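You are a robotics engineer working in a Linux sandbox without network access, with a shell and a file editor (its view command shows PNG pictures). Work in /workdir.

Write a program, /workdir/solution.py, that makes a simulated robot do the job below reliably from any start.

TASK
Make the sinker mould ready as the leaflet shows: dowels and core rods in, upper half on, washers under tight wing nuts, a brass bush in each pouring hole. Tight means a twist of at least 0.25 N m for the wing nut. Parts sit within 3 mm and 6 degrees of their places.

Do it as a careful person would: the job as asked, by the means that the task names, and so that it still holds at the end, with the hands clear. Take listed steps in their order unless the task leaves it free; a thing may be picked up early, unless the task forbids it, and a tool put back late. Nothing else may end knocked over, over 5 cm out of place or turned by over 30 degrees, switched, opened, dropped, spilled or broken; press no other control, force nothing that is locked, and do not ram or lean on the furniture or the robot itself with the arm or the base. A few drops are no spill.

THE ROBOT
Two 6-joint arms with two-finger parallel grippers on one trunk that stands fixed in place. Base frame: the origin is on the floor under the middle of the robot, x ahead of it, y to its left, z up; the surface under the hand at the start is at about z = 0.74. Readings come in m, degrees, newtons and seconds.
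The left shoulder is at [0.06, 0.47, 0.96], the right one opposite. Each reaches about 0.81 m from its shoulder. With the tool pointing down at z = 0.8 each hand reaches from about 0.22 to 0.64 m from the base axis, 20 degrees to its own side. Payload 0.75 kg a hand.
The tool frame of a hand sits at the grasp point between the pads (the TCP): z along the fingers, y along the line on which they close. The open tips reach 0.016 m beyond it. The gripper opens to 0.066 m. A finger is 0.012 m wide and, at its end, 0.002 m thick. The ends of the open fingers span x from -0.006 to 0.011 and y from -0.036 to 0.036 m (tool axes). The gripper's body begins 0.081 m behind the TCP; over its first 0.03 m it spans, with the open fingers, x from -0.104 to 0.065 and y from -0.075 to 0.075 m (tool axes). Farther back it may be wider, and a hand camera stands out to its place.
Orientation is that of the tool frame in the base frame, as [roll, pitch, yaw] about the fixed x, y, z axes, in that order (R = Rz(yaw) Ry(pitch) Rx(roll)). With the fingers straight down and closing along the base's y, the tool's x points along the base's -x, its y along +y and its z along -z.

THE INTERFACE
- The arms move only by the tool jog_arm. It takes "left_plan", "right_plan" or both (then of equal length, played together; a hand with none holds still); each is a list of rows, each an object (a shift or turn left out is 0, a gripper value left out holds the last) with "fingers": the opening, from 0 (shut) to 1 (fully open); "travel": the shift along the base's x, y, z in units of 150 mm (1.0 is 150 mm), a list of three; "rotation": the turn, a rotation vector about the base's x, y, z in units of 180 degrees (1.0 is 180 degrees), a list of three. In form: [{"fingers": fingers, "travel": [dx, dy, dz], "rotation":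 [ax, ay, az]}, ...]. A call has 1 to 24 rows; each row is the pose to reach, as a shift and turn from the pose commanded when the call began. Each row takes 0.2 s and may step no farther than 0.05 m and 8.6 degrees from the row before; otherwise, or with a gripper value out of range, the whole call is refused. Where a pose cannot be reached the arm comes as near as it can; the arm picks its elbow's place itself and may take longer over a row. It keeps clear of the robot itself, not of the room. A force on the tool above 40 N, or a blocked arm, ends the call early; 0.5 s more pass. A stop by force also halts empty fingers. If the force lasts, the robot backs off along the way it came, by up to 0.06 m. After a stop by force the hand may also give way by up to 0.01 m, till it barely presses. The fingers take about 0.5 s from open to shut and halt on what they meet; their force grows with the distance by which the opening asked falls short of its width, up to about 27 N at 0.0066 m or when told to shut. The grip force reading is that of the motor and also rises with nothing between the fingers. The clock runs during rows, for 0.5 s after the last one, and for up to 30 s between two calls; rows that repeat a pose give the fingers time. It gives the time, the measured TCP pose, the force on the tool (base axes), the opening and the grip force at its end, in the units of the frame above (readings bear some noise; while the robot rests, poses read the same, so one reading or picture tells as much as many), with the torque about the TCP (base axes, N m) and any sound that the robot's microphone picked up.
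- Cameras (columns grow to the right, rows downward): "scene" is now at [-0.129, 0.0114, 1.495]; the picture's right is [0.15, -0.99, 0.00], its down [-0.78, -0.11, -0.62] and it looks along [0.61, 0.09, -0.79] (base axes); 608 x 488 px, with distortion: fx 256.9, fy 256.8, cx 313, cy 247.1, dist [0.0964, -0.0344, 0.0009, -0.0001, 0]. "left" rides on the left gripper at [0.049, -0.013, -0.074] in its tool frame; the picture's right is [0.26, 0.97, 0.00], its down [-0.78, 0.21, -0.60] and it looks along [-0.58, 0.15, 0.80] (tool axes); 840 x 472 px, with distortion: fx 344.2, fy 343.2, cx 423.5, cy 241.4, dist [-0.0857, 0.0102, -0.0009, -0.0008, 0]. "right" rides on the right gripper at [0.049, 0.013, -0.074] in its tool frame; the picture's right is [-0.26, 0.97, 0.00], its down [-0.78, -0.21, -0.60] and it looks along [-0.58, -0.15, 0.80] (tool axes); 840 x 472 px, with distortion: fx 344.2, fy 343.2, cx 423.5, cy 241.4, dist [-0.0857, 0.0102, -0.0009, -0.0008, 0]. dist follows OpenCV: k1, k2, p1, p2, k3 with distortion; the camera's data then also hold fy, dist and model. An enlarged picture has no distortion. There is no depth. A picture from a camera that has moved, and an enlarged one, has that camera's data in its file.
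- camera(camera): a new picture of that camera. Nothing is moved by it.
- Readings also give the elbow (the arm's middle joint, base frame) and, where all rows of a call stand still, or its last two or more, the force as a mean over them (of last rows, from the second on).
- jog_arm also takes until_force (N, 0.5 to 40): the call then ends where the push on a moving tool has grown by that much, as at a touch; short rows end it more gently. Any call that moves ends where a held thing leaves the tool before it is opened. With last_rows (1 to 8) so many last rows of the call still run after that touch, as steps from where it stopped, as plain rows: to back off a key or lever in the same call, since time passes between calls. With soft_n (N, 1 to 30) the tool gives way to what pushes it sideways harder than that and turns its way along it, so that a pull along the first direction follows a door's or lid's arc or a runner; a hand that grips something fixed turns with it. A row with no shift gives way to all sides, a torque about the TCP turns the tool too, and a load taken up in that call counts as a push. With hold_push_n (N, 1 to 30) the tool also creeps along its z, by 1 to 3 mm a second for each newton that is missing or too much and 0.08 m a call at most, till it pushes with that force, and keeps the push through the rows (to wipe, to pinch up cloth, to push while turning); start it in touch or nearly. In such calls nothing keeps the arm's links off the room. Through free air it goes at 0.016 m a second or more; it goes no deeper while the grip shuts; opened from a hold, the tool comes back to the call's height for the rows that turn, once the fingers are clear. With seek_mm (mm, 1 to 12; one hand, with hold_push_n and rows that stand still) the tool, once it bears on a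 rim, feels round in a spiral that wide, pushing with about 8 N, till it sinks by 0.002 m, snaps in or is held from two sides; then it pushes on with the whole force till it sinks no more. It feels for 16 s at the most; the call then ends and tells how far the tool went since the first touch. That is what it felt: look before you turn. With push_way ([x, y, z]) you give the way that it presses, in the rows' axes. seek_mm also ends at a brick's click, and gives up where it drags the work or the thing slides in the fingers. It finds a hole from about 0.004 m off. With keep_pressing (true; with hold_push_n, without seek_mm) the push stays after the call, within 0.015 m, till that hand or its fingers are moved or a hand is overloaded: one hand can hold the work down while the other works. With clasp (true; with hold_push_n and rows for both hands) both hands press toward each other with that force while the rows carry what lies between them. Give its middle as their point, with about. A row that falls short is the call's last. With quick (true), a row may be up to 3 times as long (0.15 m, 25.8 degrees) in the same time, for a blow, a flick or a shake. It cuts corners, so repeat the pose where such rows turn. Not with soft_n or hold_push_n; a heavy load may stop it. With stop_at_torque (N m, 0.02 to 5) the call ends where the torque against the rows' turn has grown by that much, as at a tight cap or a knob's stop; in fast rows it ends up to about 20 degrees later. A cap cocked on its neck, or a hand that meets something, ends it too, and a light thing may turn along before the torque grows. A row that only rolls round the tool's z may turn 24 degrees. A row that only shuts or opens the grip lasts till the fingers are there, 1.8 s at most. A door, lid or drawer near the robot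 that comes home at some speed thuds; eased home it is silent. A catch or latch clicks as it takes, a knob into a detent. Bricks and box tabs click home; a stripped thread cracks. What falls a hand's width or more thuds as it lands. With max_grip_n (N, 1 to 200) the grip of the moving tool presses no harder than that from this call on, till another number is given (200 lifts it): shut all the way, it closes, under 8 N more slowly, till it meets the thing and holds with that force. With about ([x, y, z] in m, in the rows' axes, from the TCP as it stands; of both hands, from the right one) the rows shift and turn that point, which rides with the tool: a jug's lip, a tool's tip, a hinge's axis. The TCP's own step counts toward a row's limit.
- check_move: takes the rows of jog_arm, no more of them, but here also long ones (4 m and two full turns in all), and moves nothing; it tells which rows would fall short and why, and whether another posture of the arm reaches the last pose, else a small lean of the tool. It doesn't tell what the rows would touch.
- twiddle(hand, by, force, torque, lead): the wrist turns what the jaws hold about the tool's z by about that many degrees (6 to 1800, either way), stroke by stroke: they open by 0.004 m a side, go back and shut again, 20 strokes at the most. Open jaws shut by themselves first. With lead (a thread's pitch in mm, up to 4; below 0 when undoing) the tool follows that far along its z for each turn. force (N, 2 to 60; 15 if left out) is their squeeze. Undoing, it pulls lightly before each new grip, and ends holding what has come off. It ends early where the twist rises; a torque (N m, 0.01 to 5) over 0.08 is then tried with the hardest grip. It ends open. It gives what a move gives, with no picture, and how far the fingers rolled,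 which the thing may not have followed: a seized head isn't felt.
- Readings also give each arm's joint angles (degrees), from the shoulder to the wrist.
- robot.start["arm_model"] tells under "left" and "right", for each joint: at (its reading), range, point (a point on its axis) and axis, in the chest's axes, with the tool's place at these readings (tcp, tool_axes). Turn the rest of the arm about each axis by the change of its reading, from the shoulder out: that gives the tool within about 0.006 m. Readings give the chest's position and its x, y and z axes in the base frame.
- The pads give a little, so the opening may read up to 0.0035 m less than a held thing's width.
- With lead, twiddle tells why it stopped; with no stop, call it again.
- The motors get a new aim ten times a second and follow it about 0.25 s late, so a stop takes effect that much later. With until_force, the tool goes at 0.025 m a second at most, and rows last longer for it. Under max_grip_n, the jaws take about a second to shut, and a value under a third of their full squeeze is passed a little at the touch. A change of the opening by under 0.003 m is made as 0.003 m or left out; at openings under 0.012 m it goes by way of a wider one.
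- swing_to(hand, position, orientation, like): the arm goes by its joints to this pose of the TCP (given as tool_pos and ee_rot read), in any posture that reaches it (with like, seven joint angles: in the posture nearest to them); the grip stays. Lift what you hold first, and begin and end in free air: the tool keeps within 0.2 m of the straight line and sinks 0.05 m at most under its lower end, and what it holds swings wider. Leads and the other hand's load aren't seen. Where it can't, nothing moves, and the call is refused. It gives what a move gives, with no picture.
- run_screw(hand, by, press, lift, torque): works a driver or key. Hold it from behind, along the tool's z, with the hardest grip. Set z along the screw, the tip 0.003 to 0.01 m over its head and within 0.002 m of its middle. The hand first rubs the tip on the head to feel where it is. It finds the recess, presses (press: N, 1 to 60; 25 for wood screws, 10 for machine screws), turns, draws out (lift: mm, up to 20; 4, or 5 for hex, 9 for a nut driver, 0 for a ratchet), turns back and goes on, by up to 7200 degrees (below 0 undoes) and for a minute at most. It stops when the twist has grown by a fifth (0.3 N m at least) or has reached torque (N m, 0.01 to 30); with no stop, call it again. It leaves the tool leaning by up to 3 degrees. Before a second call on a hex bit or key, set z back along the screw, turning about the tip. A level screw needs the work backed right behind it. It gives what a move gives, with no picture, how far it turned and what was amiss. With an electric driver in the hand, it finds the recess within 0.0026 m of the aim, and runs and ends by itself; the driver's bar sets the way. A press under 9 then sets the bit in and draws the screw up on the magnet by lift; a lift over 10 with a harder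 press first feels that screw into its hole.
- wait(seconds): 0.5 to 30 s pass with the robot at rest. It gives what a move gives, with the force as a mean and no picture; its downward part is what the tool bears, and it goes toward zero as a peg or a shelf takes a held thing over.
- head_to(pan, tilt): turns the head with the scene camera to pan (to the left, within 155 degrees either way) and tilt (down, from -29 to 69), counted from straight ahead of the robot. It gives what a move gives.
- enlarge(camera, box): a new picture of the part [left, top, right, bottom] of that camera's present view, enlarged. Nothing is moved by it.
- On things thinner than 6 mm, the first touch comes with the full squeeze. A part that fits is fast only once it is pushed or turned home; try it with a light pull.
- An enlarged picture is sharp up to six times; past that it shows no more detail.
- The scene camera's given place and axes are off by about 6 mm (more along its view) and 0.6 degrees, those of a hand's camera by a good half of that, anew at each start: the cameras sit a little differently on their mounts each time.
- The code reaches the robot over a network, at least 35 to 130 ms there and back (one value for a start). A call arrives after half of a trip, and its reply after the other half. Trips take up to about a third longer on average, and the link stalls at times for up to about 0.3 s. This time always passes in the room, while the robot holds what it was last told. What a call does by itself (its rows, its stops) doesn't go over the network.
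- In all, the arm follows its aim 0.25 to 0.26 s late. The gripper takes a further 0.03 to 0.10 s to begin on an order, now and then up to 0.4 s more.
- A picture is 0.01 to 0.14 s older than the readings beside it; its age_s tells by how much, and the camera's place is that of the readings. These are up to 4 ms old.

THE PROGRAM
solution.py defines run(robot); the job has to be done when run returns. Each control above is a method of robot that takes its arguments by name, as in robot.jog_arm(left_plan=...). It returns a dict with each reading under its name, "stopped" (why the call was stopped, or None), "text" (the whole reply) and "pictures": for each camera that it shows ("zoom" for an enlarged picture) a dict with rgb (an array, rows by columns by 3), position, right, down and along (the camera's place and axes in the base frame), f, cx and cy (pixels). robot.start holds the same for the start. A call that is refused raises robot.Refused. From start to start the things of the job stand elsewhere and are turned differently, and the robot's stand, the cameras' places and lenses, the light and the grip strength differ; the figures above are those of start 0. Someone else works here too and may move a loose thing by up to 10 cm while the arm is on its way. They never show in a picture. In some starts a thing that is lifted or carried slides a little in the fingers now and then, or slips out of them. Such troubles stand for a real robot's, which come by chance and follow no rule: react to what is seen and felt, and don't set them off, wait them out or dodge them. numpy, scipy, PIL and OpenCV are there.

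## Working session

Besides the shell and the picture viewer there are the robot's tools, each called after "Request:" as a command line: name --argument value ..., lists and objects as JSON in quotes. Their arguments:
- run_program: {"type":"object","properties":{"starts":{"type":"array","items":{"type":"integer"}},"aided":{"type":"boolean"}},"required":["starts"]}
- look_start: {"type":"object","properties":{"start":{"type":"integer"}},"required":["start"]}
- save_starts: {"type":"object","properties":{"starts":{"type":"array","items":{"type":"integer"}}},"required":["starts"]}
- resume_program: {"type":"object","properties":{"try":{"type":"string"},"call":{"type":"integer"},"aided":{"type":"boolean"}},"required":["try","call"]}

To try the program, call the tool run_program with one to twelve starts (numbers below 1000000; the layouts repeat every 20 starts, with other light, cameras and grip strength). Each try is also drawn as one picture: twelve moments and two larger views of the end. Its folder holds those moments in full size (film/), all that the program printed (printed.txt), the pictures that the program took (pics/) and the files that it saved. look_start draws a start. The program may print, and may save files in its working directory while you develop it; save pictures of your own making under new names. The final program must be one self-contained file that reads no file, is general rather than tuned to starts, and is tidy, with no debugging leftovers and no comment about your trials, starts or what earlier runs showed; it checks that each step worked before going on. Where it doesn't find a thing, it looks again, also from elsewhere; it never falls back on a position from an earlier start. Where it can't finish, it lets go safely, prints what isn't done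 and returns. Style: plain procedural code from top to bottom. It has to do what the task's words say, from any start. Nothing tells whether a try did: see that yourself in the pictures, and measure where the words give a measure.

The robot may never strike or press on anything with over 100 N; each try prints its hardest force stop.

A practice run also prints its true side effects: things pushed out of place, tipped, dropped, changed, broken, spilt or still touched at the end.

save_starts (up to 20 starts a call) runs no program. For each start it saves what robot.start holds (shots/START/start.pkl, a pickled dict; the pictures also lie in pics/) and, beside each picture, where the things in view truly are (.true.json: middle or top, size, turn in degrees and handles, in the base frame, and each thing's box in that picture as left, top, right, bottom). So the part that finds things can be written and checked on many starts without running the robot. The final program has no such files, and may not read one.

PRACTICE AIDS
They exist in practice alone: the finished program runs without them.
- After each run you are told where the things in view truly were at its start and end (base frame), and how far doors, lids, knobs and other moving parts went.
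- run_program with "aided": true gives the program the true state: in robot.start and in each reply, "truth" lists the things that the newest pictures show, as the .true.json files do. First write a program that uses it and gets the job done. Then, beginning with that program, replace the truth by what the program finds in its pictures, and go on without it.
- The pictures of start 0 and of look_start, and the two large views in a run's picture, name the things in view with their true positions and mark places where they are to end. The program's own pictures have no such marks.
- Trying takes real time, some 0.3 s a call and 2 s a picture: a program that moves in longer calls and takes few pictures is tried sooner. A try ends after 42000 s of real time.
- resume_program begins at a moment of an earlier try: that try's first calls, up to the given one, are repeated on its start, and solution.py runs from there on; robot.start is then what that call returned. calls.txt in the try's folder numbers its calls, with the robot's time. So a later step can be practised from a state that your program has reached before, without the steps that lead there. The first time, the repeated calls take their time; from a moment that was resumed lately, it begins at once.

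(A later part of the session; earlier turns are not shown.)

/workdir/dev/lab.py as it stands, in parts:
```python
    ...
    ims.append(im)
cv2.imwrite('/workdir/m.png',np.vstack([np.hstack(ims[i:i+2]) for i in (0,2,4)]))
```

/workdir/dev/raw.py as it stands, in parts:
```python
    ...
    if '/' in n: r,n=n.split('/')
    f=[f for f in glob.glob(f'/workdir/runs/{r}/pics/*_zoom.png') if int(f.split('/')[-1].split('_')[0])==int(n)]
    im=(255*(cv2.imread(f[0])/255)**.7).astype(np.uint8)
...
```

Request:
run_program --starts '[320,321,322,323,324,325,326,327,328,329,330,331]'

```text
start 320: the program ran to its end; ended at 1400 s after 971 calls; force stops 0; side effects: none; picture: runs/050_start320/film.png
truly, at the start (base frame, m): sinker mould base middle [0.445, 0.026, 0.77], turned 43.0 degrees; core rod middle [0.491, 0.478, 0.746], turned 18.0 degrees; brass sprue bush middle [0.304, 0.347, 0.751], turned -91.0 degrees; core rod middle [0.394, 0.361, 0.758], turned -90.0 degrees; brass sprue bush middle [0.355, 0.472, 0.751], turned -179.0 degrees; core rod middle [0.394, 0.315, 0.758], turned -90.0 degrees; brass sprue bush middle [0.505, 0.315, 0.765], turned -90.0 degrees; core rod middle [0.394, 0.269, 0.758], turned -90.0 degrees; brass sprue bush middle [0.382, 0.416, 0.763], turned -97.0 degrees; core rod middle [0.394, 0.223, 0.758], turned -90.0 degrees; brass sprue bush middle [0.318, 0.294, 0.751], turned -61.0 degrees; upper mould half middle [0.505, -0.275, 0.76], turned -90.0 degrees; steel dowel middle [0.32, -0.318, 0.755], turned 95.0 degrees; thick washer middle [0.375, -0.185, 0.761], turned -90.0 degrees; thick washer middle [0.375, -0.245, 0.761], turned -90.0 degrees; wing nut middle [0.373, -0.377, 0.76], turned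 -70.0 degrees
truly, at the end (base frame, m): sinker mould base middle [0.301, 0.043, 0.77], turned 95.0 degrees; core rod middle [0.302, -0.025, 0.772], turned 5.0 degrees; brass sprue bush middle [0.29, -0.026, 0.791], turned -172.0 degrees; core rod middle [0.296, 0.043, 0.772], turned 94.0 degrees; brass sprue bush middle [0.277, 0.109, 0.791], turned -16.0 degrees; core rod middle [0.293, 0.076, 0.772], turned 95.0 degrees; brass sprue bush middle [0.286, 0.007, 0.791], turned -136.0 degrees; core rod middle [0.289, 0.111, 0.772], turned 95.0 degrees; brass sprue bush middle [0.283, 0.042, 0.791], turned -152.0 degrees; core rod middle [0.299, 0.009, 0.772], turned 95.0 degrees; brass sprue bush middle [0.28, 0.076, 0.791], turned -96.0 degrees; upper mould half middle [0.283, 0.041, 0.78], turned 95.0 degrees; thick washer middle [0.274, 0.147, 0.79], turned -146.0 degrees; steel dowel middle [0.26, 0.129, 0.772], turned 2.0 degrees; wing nut middle [0.274, 0.147, 0.803], turned -80.0 degrees; wing nut middle [0.292, -0.064, 0.803], turned 161.0 degrees
the rod is not where it was
The mould is ready.

start 321: the program ran to its end; ended at 1746 s after 1252 calls; force stops 0; side effects: none; picture: runs/050_start321/film.png
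truly, at the start (base frame, m): sinker mould base middle [0.5, 0.012, 0.77], turned -12.0 degrees; core rod middle [0.503, 0.426, 0.758], turned -115.0 degrees; brass sprue bush middle [0.575, 0.473, 0.751], turned 2.0 degrees; core rod middle [0.676, 0.424, 0.751], turned -55.0 degrees; brass sprue bush middle [0.478, 0.357, 0.763], turned 145.0 degrees; core rod middle [0.494, 0.315, 0.758], turned -90.0 degrees; brass sprue bush middle [0.605, 0.315, 0.765], turned -90.0 degrees; core rod middle [0.494, 0.269, 0.758], turned -90.0 degrees; brass sprue bush middle [0.408, 0.445, 0.751], turned -88.0 degrees; core rod middle [0.423, 0.209, 0.746], turned -5.0 degrees; brass sprue bush middle [0.585, 0.163, 0.751], turned -179.0 degrees; upper mould half middle [0.562, -0.24, 0.76], turned -80.0 degrees; steel dowel middle [0.678, -0.318, 0.755], turned 129.0 degrees; thick washer middle [0.418, -0.174, 0.761], turned -80.0 degrees; steel dowel middle [0.461, -0.227, 0.767], turned -68.0 degrees; thick washer middle [0.428, -0.233, 0.761], turned -80.0 degrees
truly, at the end (base frame, m): sinker mould base middle [0.441, 0.031, 0.77], turned 67.0 degrees; core rod middle [0.438, 0.033, 0.772], turned 66.0 degrees; brass sprue bush middle [0.413, 0.007, 0.791], turned -16.0 degrees; core rod middle [0.412, -0.03, 0.772], turned 67.0 degrees; brass sprue bush middle [0.439, 0.07, 0.791], turned 111.0 degrees; core rod middle [0.464, 0.095, 0.772], turned 67.0 degrees; brass sprue bush middle [0.453, 0.101, 0.791], turned 157.0 degrees; core rod middle [0.45, 0.064, 0.772], turned 67.0 degrees; brass sprue bush middle [0.426, 0.038, 0.791], turned 123.0 degrees; core rod middle [0.425, 0.001, 0.772], turned 67.0 degrees; brass sprue bush middle [0.399, -0.025, 0.791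], turned -37.0 degrees; upper mould half middle [0.426, 0.038, 0.78], turned 67.0 degrees; steel dowel middle [0.446, 0.126, 0.772], turned -156.0 degrees; thick washer middle [0.383, -0.06, 0.79], turned -55.0 degrees; steel dowel middle [0.376, -0.038, 0.772], turned -14.0 degrees; thick washer middle [0.467, 0.135, 0.79], turned -96.0 degrees
the fingers missed the rod
The mould is ready.

start 322: the program ran to its end; ended at 1696 s after 1170 calls; force stops 0; side effects: none; picture: runs/050_start322/film.png
truly, at the start (base frame, m): sinker mould base middle [0.462, 0.137, 0.77], turned 39.0 degrees; core rod middle [0.521, 0.541, 0.758], turned 91.0 degrees; brass sprue bush middle [0.435, 0.594, 0.751], turned -56.0 degrees; core rod middle [0.448, 0.463, 0.758], turned -90.0 degrees; brass sprue bush middle [0.521, 0.498, 0.763], turned -88.0 degrees; core rod middle [0.448, 0.417, 0.758], turned -90.0 degrees; brass sprue bush middle [0.559, 0.418, 0.765], turned -90.0 degrees; core rod middle [0.449, 0.371, 0.758], turned -90.0 degrees; brass sprue bush middle [0.527, 0.331, 0.763], turned 7.0 degrees; core rod middle [0.449, 0.325, 0.758], turned -90.0 degrees; brass sprue bush middle [0.6, 0.542, 0.763], turned -67.0 degrees; upper mould half middle [0.555, -0.175, 0.76], turned -90.0 degrees; steel dowel middle [0.368, -0.205, 0.755], turned -1.0 degrees; thick washer middle [0.425, -0.085, 0.761], turned -90.0 degrees; steel dowel middle [0.492, -0.115, 0.767], turned 84.0 degrees; thick washer middle [0.425, -0.145, 0.761], turned -90.0 degrees
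truly, at the end (base frame, m): sinker mould base middle [0.338, 0.096, 0.77], turned 89.0 degrees; core rod middle [0.332, 0.028, 0.772], turned 90.0 degrees; brass sprue bush middle [0.321, 0.097, 0.791], turned 132.0 degrees; core rod middle [0.334, 0.13, 0.772], turned 90.0 degrees; brass sprue bush middle [0.322, 0.165, 0.791], turned -108.0 degrees; core rod middle [0.333, 0.062, 0.772], turned 90.0 degrees; brass sprue bush middle [0.321, 0.131, 0.791], turned -129.0 degrees; core rod middle [0.334, 0.164, 0.772], turned 89.0 degrees; brass sprue bush middle [0.32, 0.029, 0.791], turned -35.0 degrees; core rod middle [0.334, 0.096, 0.772], turned 89.0 degrees; brass sprue bush middle [0.321, 0.063, 0.791], turned -149.0 degrees; upper mould half middle [0.321, 0.097, 0.78], turned 89.0 degrees; steel dowel middle [0.304, 0.007, 0.772], turned 82.0 degrees; thick washer middle [0.319, -0.01, 0.79], turned -72.0 degrees; steel dowel middle [0.306, 0.185, 0.772], turned 161.0 degrees; thick washer middle [0.322, 0.202, 0.79], turned 171.0 degrees
The mould is ready.

start 323: the program ran to its end; ended at 1547 s after 1110 calls; force stops 1, the hardest at 40 N; side effects: none; picture: runs/050_start323/film.png
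truly, at the start (base frame, m): sinker mould base middle [0.529, 0.058, 0.77], turned -90.0 degrees; core rod middle [0.509, 0.48, 0.758], turned -16.0 degrees; brass sprue bush middle [0.424, 0.432, 0.751], turned -97.0 degrees; core rod middle [0.5, 0.405, 0.758], turned -92.0 degrees; brass sprue bush middle [0.409, 0.394, 0.751], turned 88.0 degrees; core rod middle [0.499, 0.359, 0.758], turned -92.0 degrees; brass sprue bush middle [0.609, 0.356, 0.765], turned -92.0 degrees; core rod middle [0.497, 0.313, 0.758], turned -92.0 degrees; brass sprue bush middle [0.608, 0.31, 0.765], turned -92.0 degrees; core rod middle [0.43, 0.51, 0.758], turned 36.0 degrees; brass sprue bush middle [0.557, 0.519, 0.751], turned -177.0 degrees; upper mould half middle [0.605, -0.225, 0.76], turned -90.0 degrees; steel dowel middle [0.665, -0.29, 0.745], turned 90.0 degrees; thick washer middle [0.475, -0.135, 0.761], turned -90.0 degrees; steel dowel middle [0.692, -0.269, 0.755], turned -62.0 degrees; thick washer middle [0.475, -0.195, 0.761], turned -90.0 degrees
truly, at the end (base frame, m): sinker mould base middle [0.399, 0.051, 0.77], turned -93.0 degrees; core rod middle [0.403, 0.017, 0.772], turned -93.0 degrees; brass sprue bush middle [0.421, 0.118, 0.791], turned 162.0 degrees; core rod middle [0.406, 0.085, 0.772], turned -93.0 degrees; brass sprue bush middle [0.418, 0.05, 0.791], turned -171.0 degrees; core rod middle [0.407, 0.119, 0.772], turned -93.0 degrees; brass sprue bush middle [0.416, 0.016, 0.791], turned -136.0 degrees; core rod middle [0.403, 0.05, 0.772], turned -93.0 degrees; brass sprue bush middle [0.419, 0.084, 0.791], turned -116.0 degrees; core rod middle [0.4, -0.017, 0.772], turned -93.0 degrees; brass sprue bush middle [0.415, -0.018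, 0.791], turned 28.0 degrees; upper mould half middle [0.417, 0.05, 0.78], turned -93.0 degrees; steel dowel middle [0.436, 0.138, 0.772], turned 25.0 degrees; thick washer middle [0.422, 0.156, 0.79], turned 172.0 degrees; steel dowel middle [0.428, -0.04, 0.772], turned -47.0 degrees; thick washer middle [0.412, -0.056, 0.79], turned -74.0 degrees
the right arm stopped: stopped in row 14 (right hand): the force on the tool passed its limit at 40 N (the readings are from after the stop); the commanded pose is now the measured one
the left arm stopped: stopped in row 9 (left hand): the held thing left the tool; the commanded pose is now the measured one
The mould is ready.

start 324: the program ran to its end; ended at 1558 s after 1120 calls; force stops 0; side effects: none; picture: runs/050_start324/film.png
truly, at the start (base frame, m): sinker mould base middle [0.52, -0.041, 0.77], turned 16.0 degrees; core rod middle [0.636, 0.389, 0.758], turned -122.0 degrees; brass sprue bush middle [0.529, 0.424, 0.751], turned 6.0 degrees; core rod middle [0.485, 0.31, 0.758], turned -85.0 degrees; brass sprue bush middle [0.571, 0.315, 0.763], turned 63.0 degrees; core rod middle [0.489, 0.264, 0.758], turned -85.0 degrees; brass sprue bush middle [0.599, 0.274, 0.765], turned -85.0 degrees; core rod middle [0.493, 0.218, 0.758], turned -85.0 degrees; brass sprue bush middle [0.479, 0.423, 0.751], turned -177.0 degrees; core rod middle [0.412, 0.139, 0.746], turned 28.0 degrees; brass sprue bush middle [0.398, 0.395, 0.751], turned 146.0 degrees; upper mould half middle [0.604, -0.338, 0.76], turned -93.0 degrees; steel dowel middle [0.654, -0.393, 0.755], turned -107.0 degrees; thick washer middle [0.479, -0.241, 0.761], turned -93.0 degrees; steel dowel middle [0.431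, -0.422, 0.767], turned -80.0 degrees; thick washer middle [0.476, -0.301, 0.761], turned -93.0 degrees
truly, at the end (base frame, m): sinker mould base middle [0.413, -0.007, 0.77], turned 89.0 degrees; core rod middle [0.409, -0.007, 0.772], turned 89.0 degrees; brass sprue bush middle [0.395, -0.074, 0.791], turned -151.0 degrees; core rod middle [0.409, -0.041, 0.772], turned 89.0 degrees; brass sprue bush middle [0.397, 0.061, 0.791], turned 10.0 degrees; core rod middle [0.41, 0.027, 0.772], turned 88.0 degrees; brass sprue bush middle [0.396, -0.007, 0.791], turned -117.0 degrees; core rod middle [0.407, -0.075, 0.772], turned 89.0 degrees; brass sprue bush middle [0.396, -0.041, 0.791], turned 162.0 degrees; core rod middle [0.409, 0.061, 0.772], turned 88.0 degrees; brass sprue bush middle [0.396, 0.027, 0.791], turned -105.0 degrees; upper mould half middle [0.396, -0.006, 0.78], turned 89.0 degrees; steel dowel middle [0.382, 0.082, 0.772], turned -35.0 degrees; thick washer middle [0.397, 0.099, 0.79], turned 179.0 degrees; steel dowel middle [0.379, -0.096, 0.772], turned -131.0 degrees; thick washer middle [0.393, -0.113, 0.79], turned -64.0 degrees
the rod is not where it was
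The mould is ready.

start 325: the program ran to its end; ended at 1407 s after 1018 calls; force stops 0; side effects: none; picture: runs/050_start325/film.png
truly, at the start (base frame, m): sinker mould base middle [0.567, 0.062, 0.77], turned 97.0 degrees; core rod middle [0.615, 0.532, 0.751], turned 5.0 degrees; brass sprue bush middle [0.605, 0.457, 0.765], turned -90.0 degrees; core rod middle [0.508, 0.419, 0.758], turned -78.0 degrees; brass sprue bush middle [0.404, 0.496, 0.751], turned -103.0 degrees; core rod middle [0.494, 0.365, 0.758], turned -90.0 degrees; brass sprue bush middle [0.605, 0.365, 0.765], turned -90.0 degrees; core rod middle [0.494, 0.319, 0.758], turned -90.0 degrees; brass sprue bush middle [0.605, 0.319, 0.765], turned -90.0 degrees; core rod middle [0.459, 0.25, 0.758], turned -78.0 degrees; brass sprue bush middle [0.566, 0.272, 0.763], turned -108.0 degrees; upper mould half middle [0.601, -0.261, 0.76], turned 98.0 degrees; steel dowel middle [0.409, -0.201, 0.755], turned 84.0 degrees; thick washer middle [0.475, -0.135, 0.761], turned -90.0 degrees; steel dowel middle [0.411, -0.242, 0.755], turned -142.0 degrees; thick washer middle [0.475, -0.195, 0.761], turned -90.0 degrees
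truly, at the end (base frame, m): sinker mould base middle [0.383, 0.05, 0.77], turned 91.0 degrees; core rod middle [0.38, -0.018, 0.772], turned 91.0 degrees; brass sprue bush middle [0.365, 0.015, 0.791], turned -161.0 degrees; core rod middle [0.378, 0.05, 0.772], turned 91.0 degrees; brass sprue bush middle [0.365, 0.049, 0.791], turned -25.0 degrees; core rod middle [0.377, 0.084, 0.772], turned 91.0 degrees; brass sprue bush middle [0.365, 0.083, 0.791], turned -128.0 degrees; core rod middle [0.376, 0.118, 0.772], turned 91.0 degrees; brass sprue bush middle [0.365, 0.117, 0.791], turned -140.0 degrees; core rod middle [0.38, 0.016, 0.772], turned 90.0 degrees; brass sprue bush middle [0.366, -0.019, 0.791], turned -4.0 degrees; upper mould half middle [0.365, 0.049, 0.78], turned 91.0 degrees; steel dowel middle [0.352, -0.039, 0.772], turned -175.0 degrees; thick washer middle [0.364, 0.155, 0.79], turned -129.0 degrees; thick washer middle [0.367, -0.056, 0.79], turned -68.0 degrees; wing nut middle [0.367, -0.056, 0.803], turned 9.0 degrees
the washer does not sit right
the left arm stopped: stopped in row 9 (left hand): the held thing left the tool; the commanded pose is now the measured one
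the left arm stopped: stopped in row 6 (left hand): the held thing left the tool; the commanded pose is now the measured one
The mould is ready.

start 326: the program ran to its end; ended at 1378 s after 966 calls; force stops 0; side effects: none; picture: runs/050_start326/film.png
truly, at the start (base frame, m): sinker mould base middle [0.483, 0.086, 0.77], turned 17.0 degrees; core rod middle [0.513, 0.534, 0.75], turned -16.0 degrees; brass sprue bush middle [0.531, 0.451, 0.763], turned 167.0 degrees; core rod middle [0.444, 0.411, 0.758], turned -90.0 degrees; brass sprue bush middle [0.515, 0.271, 0.763], turned 27.0 degrees; core rod middle [0.444, 0.365, 0.758], turned -90.0 degrees; brass sprue bush middle [0.555, 0.365, 0.765], turned -90.0 degrees; core rod middle [0.444, 0.319, 0.758], turned -90.0 degrees; brass sprue bush middle [0.616, 0.483, 0.751], turned -79.0 degrees; core rod middle [0.388, 0.259, 0.764], turned -53.0 degrees; brass sprue bush middle [0.352, 0.454, 0.751], turned 83.0 degrees; upper mould half middle [0.555, -0.225, 0.76], turned -90.0 degrees; steel dowel middle [0.366, -0.281, 0.755], turned -79.0 degrees; thick washer middle [0.425, -0.135, 0.761], turned -90.0 degrees; steel dowel middle [0.422, -0.329, 0.767], turned -3.0 degrees; thick washer middle [0.425, -0.195, 0.761], turned -90.0 degrees
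truly, at the end (base frame, m): sinker mould base middle [0.336, 0.049, 0.77], turned 90.0 degrees; core rod middle [0.331, 0.117, 0.772], turned 90.0 degrees; brass sprue bush middle [0.319, 0.05, 0.791], turned 96.0 degrees; core rod middle [0.331, 0.015, 0.772], turned 90.0 degrees; brass sprue bush middle [0.319, 0.084, 0.791], turned -3.0 degrees; core rod middle [0.331, 0.083, 0.772], turned 90.0 degrees; brass sprue bush middle [0.319, 0.016, 0.791], turned -139.0 degrees; core rod middle [0.332, 0.049, 0.772], turned 90.0 degrees; brass sprue bush middle [0.319, 0.117, 0.791], turned -117.0 degrees; core rod middle [0.331, -0.019, 0.772], turned 90.0 degrees; brass sprue bush middle [0.319, -0.018, 0.791], turned -107.0 degrees; upper mould half middle [0.319, 0.05, 0.78], turned 90.0 degrees; steel dowel middle [0.303, 0.138, 0.772], turned 42.0 degrees; thick washer middle [0.318, -0.057, 0.79], turned -51.0 degrees; steel dowel middle [0.303, -0.04, 0.772], turned 83.0 degrees; thick washer middle [0.318, 0.155, 0.79], turned -120.0 degrees
The mould is ready.

start 327: the program ran to its end; ended at 1581 s after 1107 calls; force stops 1, the hardest at 40 N; side effects: none; picture: runs/050_start327/film.png
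truly, at the start (base frame, m): sinker mould base middle [0.508, 0.013, 0.77], turned 12.0 degrees; core rod middle [0.444, 0.457, 0.758], turned -90.0 degrees; brass sprue bush middle [0.461, 0.415, 0.763], turned -159.0 degrees; core rod middle [0.36, 0.388, 0.746], turned 18.0 degrees; brass sprue bush middle [0.598, 0.459, 0.763], turned -165.0 degrees; core rod middle [0.444, 0.365, 0.758], turned -90.0 degrees; brass sprue bush middle [0.555, 0.365, 0.765], turned -90.0 degrees; core rod middle [0.444, 0.319, 0.758], turned -90.0 degrees; brass sprue bush middle [0.555, 0.319, 0.765], turned -90.0 degrees; core rod middle [0.389, 0.196, 0.751], turned -179.0 degrees; brass sprue bush middle [0.555, 0.273, 0.765], turned -90.0 degrees; upper mould half middle [0.555, -0.225, 0.76], turned -90.0 degrees; steel dowel middle [0.358, -0.307, 0.755], turned 67.0 degrees; thick washer middle [0.425, -0.135, 0.761], turned -90.0 degrees; steel dowel middle [0.445, -0.241, 0.767], turned 33.0 degrees; thick washer middle [0.425, -0.195, 0.761], turned -90.0 degrees
truly, at the end (base frame, m): sinker mould base middle [0.344, 0.047, 0.77], turned 88.0 degrees; core rod middle [0.341, 0.081, 0.772], turned 87.0 degrees; brass sprue bush middle [0.33, 0.116, 0.791], turned 149.0 degrees; core rod middle [0.337, -0.02, 0.772], turned 87.0 degrees; brass sprue bush middle [0.326, 0.014, 0.791], turned 133.0 degrees; core rod middle [0.338, 0.014, 0.772], turned 88.0 degrees; brass sprue bush middle [0.328, 0.082, 0.791], turned -131.0 degrees; core rod middle [0.339, 0.047, 0.772], turned 87.0 degrees; brass sprue bush middle [0.327, 0.048, 0.791], turned -142.0 degrees; core rod middle [0.342, 0.115, 0.772], turned 88.0 degrees; brass sprue bush middle [0.324, -0.02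, 0.791], turned -143.0 degrees; upper mould half middle [0.327, 0.048, 0.78], turned 88.0 degrees; steel dowel middle [0.314, 0.137, 0.772], turned -84.0 degrees; thick washer middle [0.33, 0.154, 0.79], turned 170.0 degrees; steel dowel middle [0.308, -0.041, 0.772], turned 132.0 degrees; thick washer middle [0.323, -0.058, 0.79], turned -62.0 degrees
the left arm stopped: stopped in row 3 (left hand): the force on the tool passed its limit at 40 N (the readings are from after the stop); the commanded pose is now the measured one
The mould is ready.

start 328: the program ran to its end; ended at 1206 s after 863 calls; force stops 0; side effects: none; picture: runs/050_start328/film.png
truly, at the start (base frame, m): sinker mould base middle [0.384, -0.027, 0.77], turned -130.0 degrees; core rod middle [0.394, 0.357, 0.758], turned -90.0 degrees; brass sprue bush middle [0.317, 0.318, 0.751], turned 134.0 degrees; core rod middle [0.394, 0.311, 0.758], turned -90.0 degrees; brass sprue bush middle [0.505, 0.311, 0.765], turned -90.0 degrees; core rod middle [0.394, 0.265, 0.758], turned -90.0 degrees; brass sprue bush middle [0.505, 0.265, 0.765], turned -90.0 degrees; core rod middle [0.394, 0.219, 0.758], turned -90.0 degrees; brass sprue bush middle [0.469, 0.215, 0.763], turned 93.0 degrees; core rod middle [0.449, 0.419, 0.751], turned 48.0 degrees; brass sprue bush middle [0.466, 0.306, 0.763], turned 82.0 degrees; upper mould half middle [0.505, -0.325, 0.76], turned -90.0 degrees; steel dowel middle [0.405, -0.42, 0.767], turned 70.0 degrees; thick washer middle [0.375, -0.235, 0.761], turned -90.0 degrees; steel dowel middle [0.303, -0.311, 0.755], turned -137.0 degrees; thick washer middle [0.375, -0.295, 0.761], turned -90.0 degrees
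truly, at the end (base frame, m): sinker mould base middle [0.345, -0.011, 0.77], turned -118.0 degrees; core rod middle [0.318, -0.073, 0.772], turned -119.0 degrees; brass sprue bush middle [0.346, -0.049, 0.791], turned -103.0 degrees; core rod middle [0.349, -0.013, 0.772], turned -119.0 degrees; brass sprue bush middle [0.33, -0.079, 0.791], turned -80.0 degrees; core rod middle [0.365, 0.017, 0.772], turned -119.0 degrees; brass sprue bush middle [0.362, -0.019, 0.791], turned -158.0 degrees; core rod middle [0.382, 0.047, 0.772], turned -119.0 degrees; brass sprue bush middle [0.378, 0.011, 0.791], turned 64.0 degrees; core rod middle [0.333, -0.043, 0.772], turned -119.0 degrees; brass sprue bush middle [0.395, 0.04, 0.791], turned -16.0 degrees; upper mould half middle [0.362, -0.019, 0.78], turned -119.0 degrees; steel dowel middle [0.332, -0.105, 0.772], turned 90.0 degrees; thick washer middle [0.311, -0.112, 0.79], turned -152.0 degrees; steel dowel middle [0.417, 0.052, 0.772], turned 150.0 degrees; thick washer middle [0.412, 0.073, 0.79], turned -149.0 degrees
The mould is ready.

start 329: the program ran to its end; ended at 1484 s after 1054 calls; force stops 0; side effects: none; picture: runs/050_start329/film.png
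truly, at the start (base frame, m): sinker mould base middle [0.431, 0.075, 0.77], turned 160.0 degrees; core rod middle [0.356, 0.469, 0.758], turned 117.0 degrees; brass sprue bush middle [0.426, 0.414, 0.768], turned 100.0 degrees; core rod middle [0.437, 0.28, 0.758], turned 91.0 degrees; brass sprue bush middle [0.472, 0.432, 0.763], turned -48.0 degrees; core rod middle [0.393, 0.363, 0.758], turned -88.0 degrees; brass sprue bush middle [0.504, 0.368, 0.765], turned -88.0 degrees; core rod middle [0.395, 0.317, 0.758], turned -88.0 degrees; brass sprue bush middle [0.532, 0.471, 0.763], turned 78.0 degrees; core rod middle [0.449, 0.51, 0.746], turned 3.0 degrees; brass sprue bush middle [0.359, 0.271, 0.763], turned 6.0 degrees; upper mould half middle [0.505, -0.225, 0.76], turned -90.0 degrees; steel dowel middle [0.343, -0.327, 0.767], turned -174.0 degrees; thick washer middle [0.375, -0.135, 0.761], turned -90.0 degrees; steel dowel middle [0.41, -0.291, 0.767], turned 27.0 degrees; thick washer middle [0.375, -0.195, 0.761], turned -90.0 degrees
truly, at the end (base frame, m): sinker mould base middle [0.371, 0.026, 0.77], turned -140.0 degrees; core rod middle [0.349, -0.001, 0.772], turned -139.0 degrees; brass sprue bush middle [0.408, 0.035, 0.791], turned -52.0 degrees; core rod middle [0.373, 0.023, 0.772], turned -140.0 degrees; brass sprue bush middle [0.331, -0.031, 0.791], turned 23.0 degrees; core rod middle [0.4, 0.044, 0.772], turned -139.0 degrees; brass sprue bush middle [0.435, 0.057, 0.791], turned -71.0 degrees; core rod middle [0.426, 0.065, 0.772], turned -139.0 degrees; brass sprue bush middle [0.383, 0.012, 0.791], turned 17.0 degrees; core rod middle [0.323, -0.022, 0.772], turned -50.0 degrees; brass sprue bush middle [0.357, -0.01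, 0.791], turned -124.0 degrees; upper mould half middle [0.383, 0.013, 0.78], turned -140.0 degrees; thick washer middle [0.462, 0.081, 0.79], turned -122.0 degrees; steel dowel middle [0.324, -0.057, 0.772], turned 6.0 degrees; thick washer middle [0.302, -0.057, 0.79], turned -71.0 degrees; wing nut middle [0.302, -0.057, 0.803], turned -162.0 degrees
the rod is not where it was
the fingers do not get down to the nut
The mould is ready.

start 330: the program ran to its end; ended at 1482 s after 1011 calls; force stops 1, the hardest at 40 N; side effects: none; picture: runs/050_start330/film.png
truly, at the start (base frame, m): sinker mould base middle [0.442, -0.041, 0.77], turned 161.0 degrees; core rod middle [0.478, 0.313, 0.758], turned -72.0 degrees; brass sprue bush middle [0.563, 0.426, 0.751], turned 180.0 degrees; core rod middle [0.597, 0.357, 0.758], turned 176.0 degrees; brass sprue bush middle [0.474, 0.426, 0.751], turned -180.0 degrees; core rod middle [0.444, 0.265, 0.758], turned -90.0 degrees; brass sprue bush middle [0.555, 0.265, 0.765], turned -90.0 degrees; core rod middle [0.444, 0.219, 0.758], turned -90.0 degrees; brass sprue bush middle [0.555, 0.219, 0.765], turned -90.0 degrees; core rod middle [0.415, 0.146, 0.758], turned -155.0 degrees; brass sprue bush middle [0.555, 0.173, 0.765], turned -90.0 degrees; upper mould half middle [0.56, -0.314, 0.76], turned -91.0 degrees; steel dowel middle [0.508, -0.339, 0.767], turned -138.0 degrees; thick washer middle [0.433, -0.22, 0.761], turned -91.0 degrees; steel dowel middle [0.393, -0.378, 0.767], turned -150.0 degrees; thick washer middle [0.431, -0.28, 0.761], turned -91.0 degrees
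truly, at the end (base frame, m): sinker mould base middle [0.346, -0.008, 0.77], turned 90.0 degrees; core rod middle [0.343, -0.042, 0.772], turned 91.0 degrees; brass sprue bush middle [0.329, 0.061, 0.791], turned 12.0 degrees; core rod middle [0.342, -0.075, 0.772], turned 90.0 degrees; brass sprue bush middle [0.33, -0.076, 0.791], turned 15.0 degrees; core rod middle [0.342, 0.027, 0.772], turned 91.0 degrees; brass sprue bush middle [0.329, 0.027, 0.791], turned -131.0 degrees; core rod middle [0.343, -0.008, 0.772], turned 90.0 degrees; brass sprue bush middle [0.329, -0.007, 0.791], turned -130.0 degrees; core rod middle [0.342, 0.06, 0.772], turned 90.0 degrees; brass sprue bush middle [0.33, -0.041, 0.791], turned -150.0 degrees; upper mould half middle [0.329, -0.007, 0.78], turned 91.0 degrees; steel dowel middle [0.314, -0.097, 0.772], turned -39.0 degrees; thick washer middle [0.328, 0.098, 0.79], turned -151.0 degrees; thick washer middle [0.33, -0.114, 0.79], turned -56.0 degrees; wing nut middle [0.329, -0.114, 0.803], turned -168.0 degrees
the left arm stopped: stopped in row 3 (left hand): the force on the tool passed its limit at 40 N (the readings are from after the stop); the commanded pose is now the measured one
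The mould is ready.

start 331: the program ran to its end; ended at 1618 s after 1189 calls; force stops 0; side effects: none; picture: runs/050_start331/film.png
truly, at the start (base frame, m): sinker mould base middle [0.527, -0.035, 0.77], turned -88.0 degrees; core rod middle [0.408, 0.397, 0.758], turned -46.0 degrees; brass sprue bush middle [0.591, 0.378, 0.763], turned 5.0 degrees; core rod middle [0.445, 0.327, 0.758], turned -93.0 degrees; brass sprue bush middle [0.522, 0.438, 0.751], turned -14.0 degrees; core rod middle [0.444, 0.265, 0.758], turned -90.0 degrees; brass sprue bush middle [0.555, 0.265, 0.765], turned -90.0 degrees; core rod middle [0.444, 0.219, 0.758], turned -90.0 degrees; brass sprue bush middle [0.517, 0.209, 0.763], turned 95.0 degrees; core rod middle [0.353, 0.125, 0.751], turned 122.0 degrees; brass sprue bush middle [0.562, 0.126, 0.754], turned 158.0 degrees; upper mould half middle [0.555, -0.325, 0.76], turned -90.0 degrees; steel dowel middle [0.437, -0.358, 0.767], turned -168.0 degrees; thick washer middle [0.425, -0.235, 0.761], turned -90.0 degrees; steel dowel middle [0.497, -0.272, 0.767], turned -49.0 degrees; thick washer middle [0.425, -0.295, 0.761], turned -90.0 degrees
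truly, at the end (base frame, m): sinker mould base middle [0.344, -0.009, 0.77], turned -94.0 degrees; core rod middle [0.343, -0.077, 0.772], turned -94.0 degrees; brass sprue bush middle [0.366, 0.058, 0.791], turned -80.0 degrees; core rod middle [0.352, 0.059, 0.772], turned -94.0 degrees; brass sprue bush middle [0.362, -0.01, 0.791], turned 73.0 degrees; core rod middle [0.351, 0.025, 0.772], turned -94.0 degrees; brass sprue bush middle [0.364, 0.024, 0.791], turned -114.0 degrees; core rod middle [0.347, -0.044, 0.772], turned -94.0 degrees; brass sprue bush middle [0.358, -0.078, 0.791], turned 155.0 degrees; core rod middle [0.348, -0.009, 0.772], turned -94.0 degrees; brass sprue bush middle [0.36, -0.044, 0.791], turned -178.0 degrees; upper mould half middle [0.362, -0.01, 0.78], turned -93.0 degrees; thick washer middle [0.368, 0.095, 0.79], turned -171.0 degrees; steel dowel middle [0.383, 0.078, 0.772], turned -52.0 degrees; thick washer middle [0.354, -0.116, 0.79], turned -65.0 degrees; wing nut middle [0.354, -0.116, 0.803], turned 11.0 degrees
the nut is not where it was
The mould is ready.
```

```bash
cd /workdir; ls runs/050_start320 runs/050_start320/film; python3 -c "
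import cv2; print(cv2.imread('runs/050_start320/film.png').shape)"; head -5 runs/050_start327/calls.txt | cut -c1-250; grep -n "force on the tool" runs/050_start3{23,27,30}/calls.txt | cut -c1-300
```

```text
runs/050_start320:
calls.txt
film
film.png
pics
printed.txt
solution.py

runs/050_start320/film:
00_0s.png
01_47s.png
02_103s.png
03_161s.png
04_225s.png
05_324s.png
06_490s.png
07_682s.png
08_845s.png
09_990s.png
10_1220s.png
11_1400s.png
(1000, 1280, 3)
1 1.2 s head_to
2 2.4 s jog_arm
3 3.2 s swing_to
4 6.4 s jog_arm
5 7.7 s jog_arm
```

View /workdir/runs/050_start327/film.png

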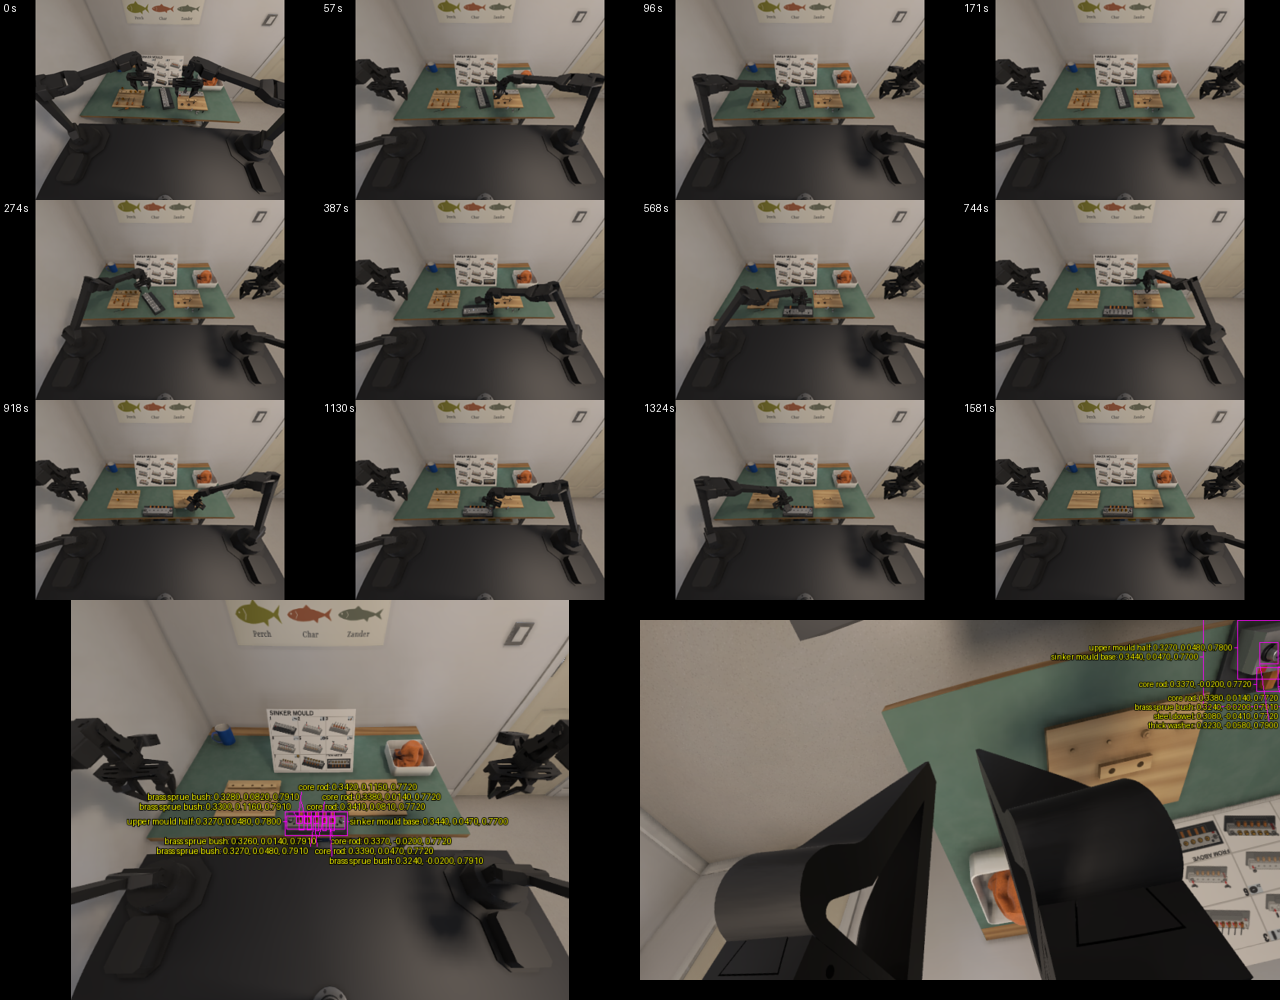

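```bash
cd /workdir && cat > dev/ends.py <<'EOF'
# last hand views of each try of a run: python3 dev/ends.py 050
import sys,glob,cv2,numpy as np
rows=[]
for d in sorted(glob.glob(f'/workdir/runs/{sys.argv[1]}_start*')):
    fs=sorted(glob.glob(d+'/pics/*_zoom.png'),key=lambda f:int(f.split('/')[-1].split('_')[0]))
    ims=[cv2.resize(cv2.imread(f),(420,236),interpolation=cv2.INTER_AREA) for f in (fs[-2],fs[-1])]
    im=np.hstack(ims); cv2.putText(im,d.split('start')[-1],(4,18),0,.6,(0,255,255),2); rows.append(im)
while len(rows)%2: rows.append(rows[0]*0)
cv2.imwrite('/workdir/m.png',np.vstack([np.hstack(rows[i:i+2]) for i in range(0,len(rows),2)]))
EOF
python3 dev/ends.py 050
```

```text
(no output)
```

View /workdir/m.png

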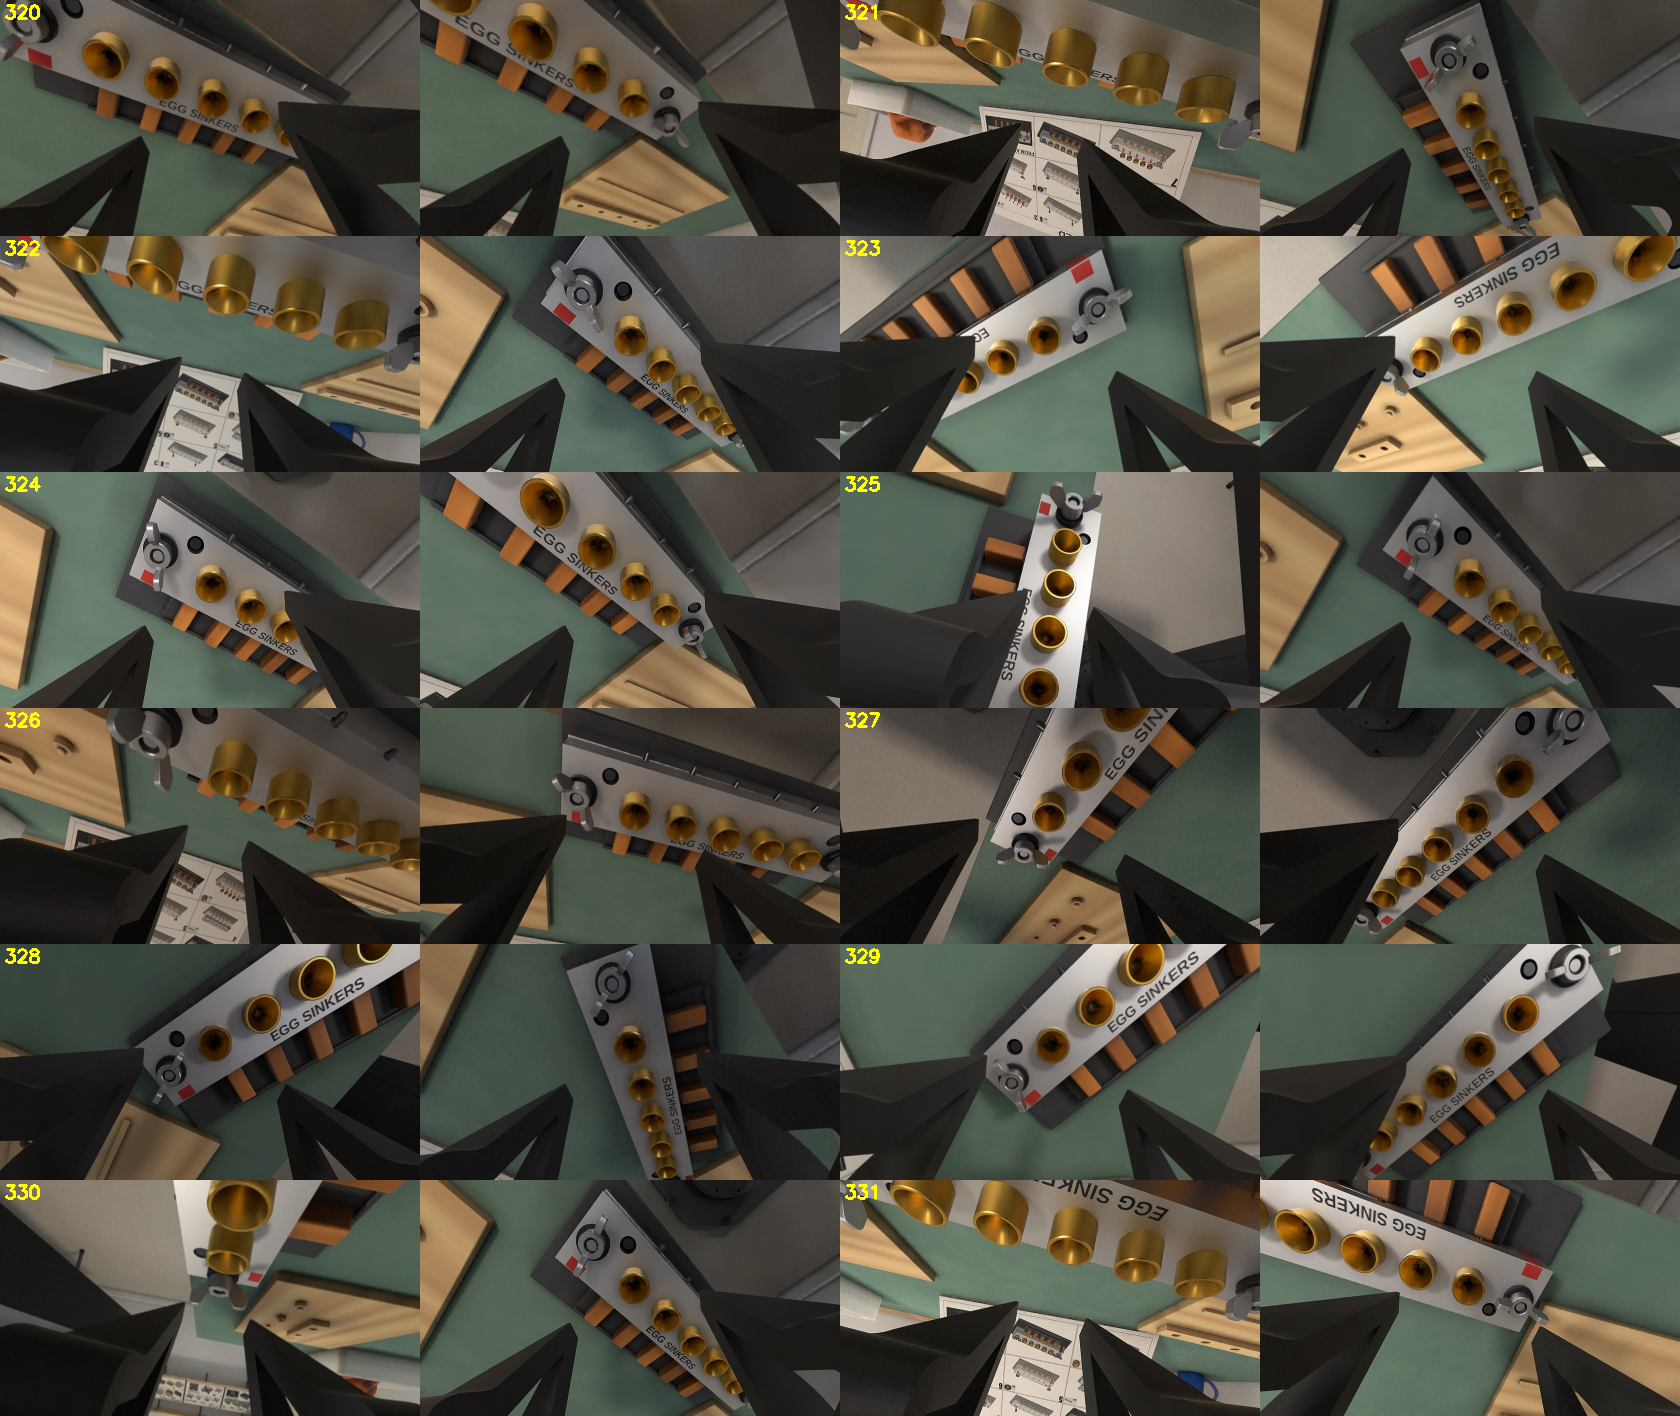

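```bash
cd /workdir && cat src/p[1-9]_*.py | cmp - solution.py && echo same && wc solution.py && ls runs | tail -15
```

```text
same
  2748  17964 132856 solution.py
049_start315
049_start317
049_start318
050_start320
050_start321
050_start322
050_start323
050_start324
050_start325
050_start326
050_start327
050_start328
050_start329
050_start330
050_start331
```

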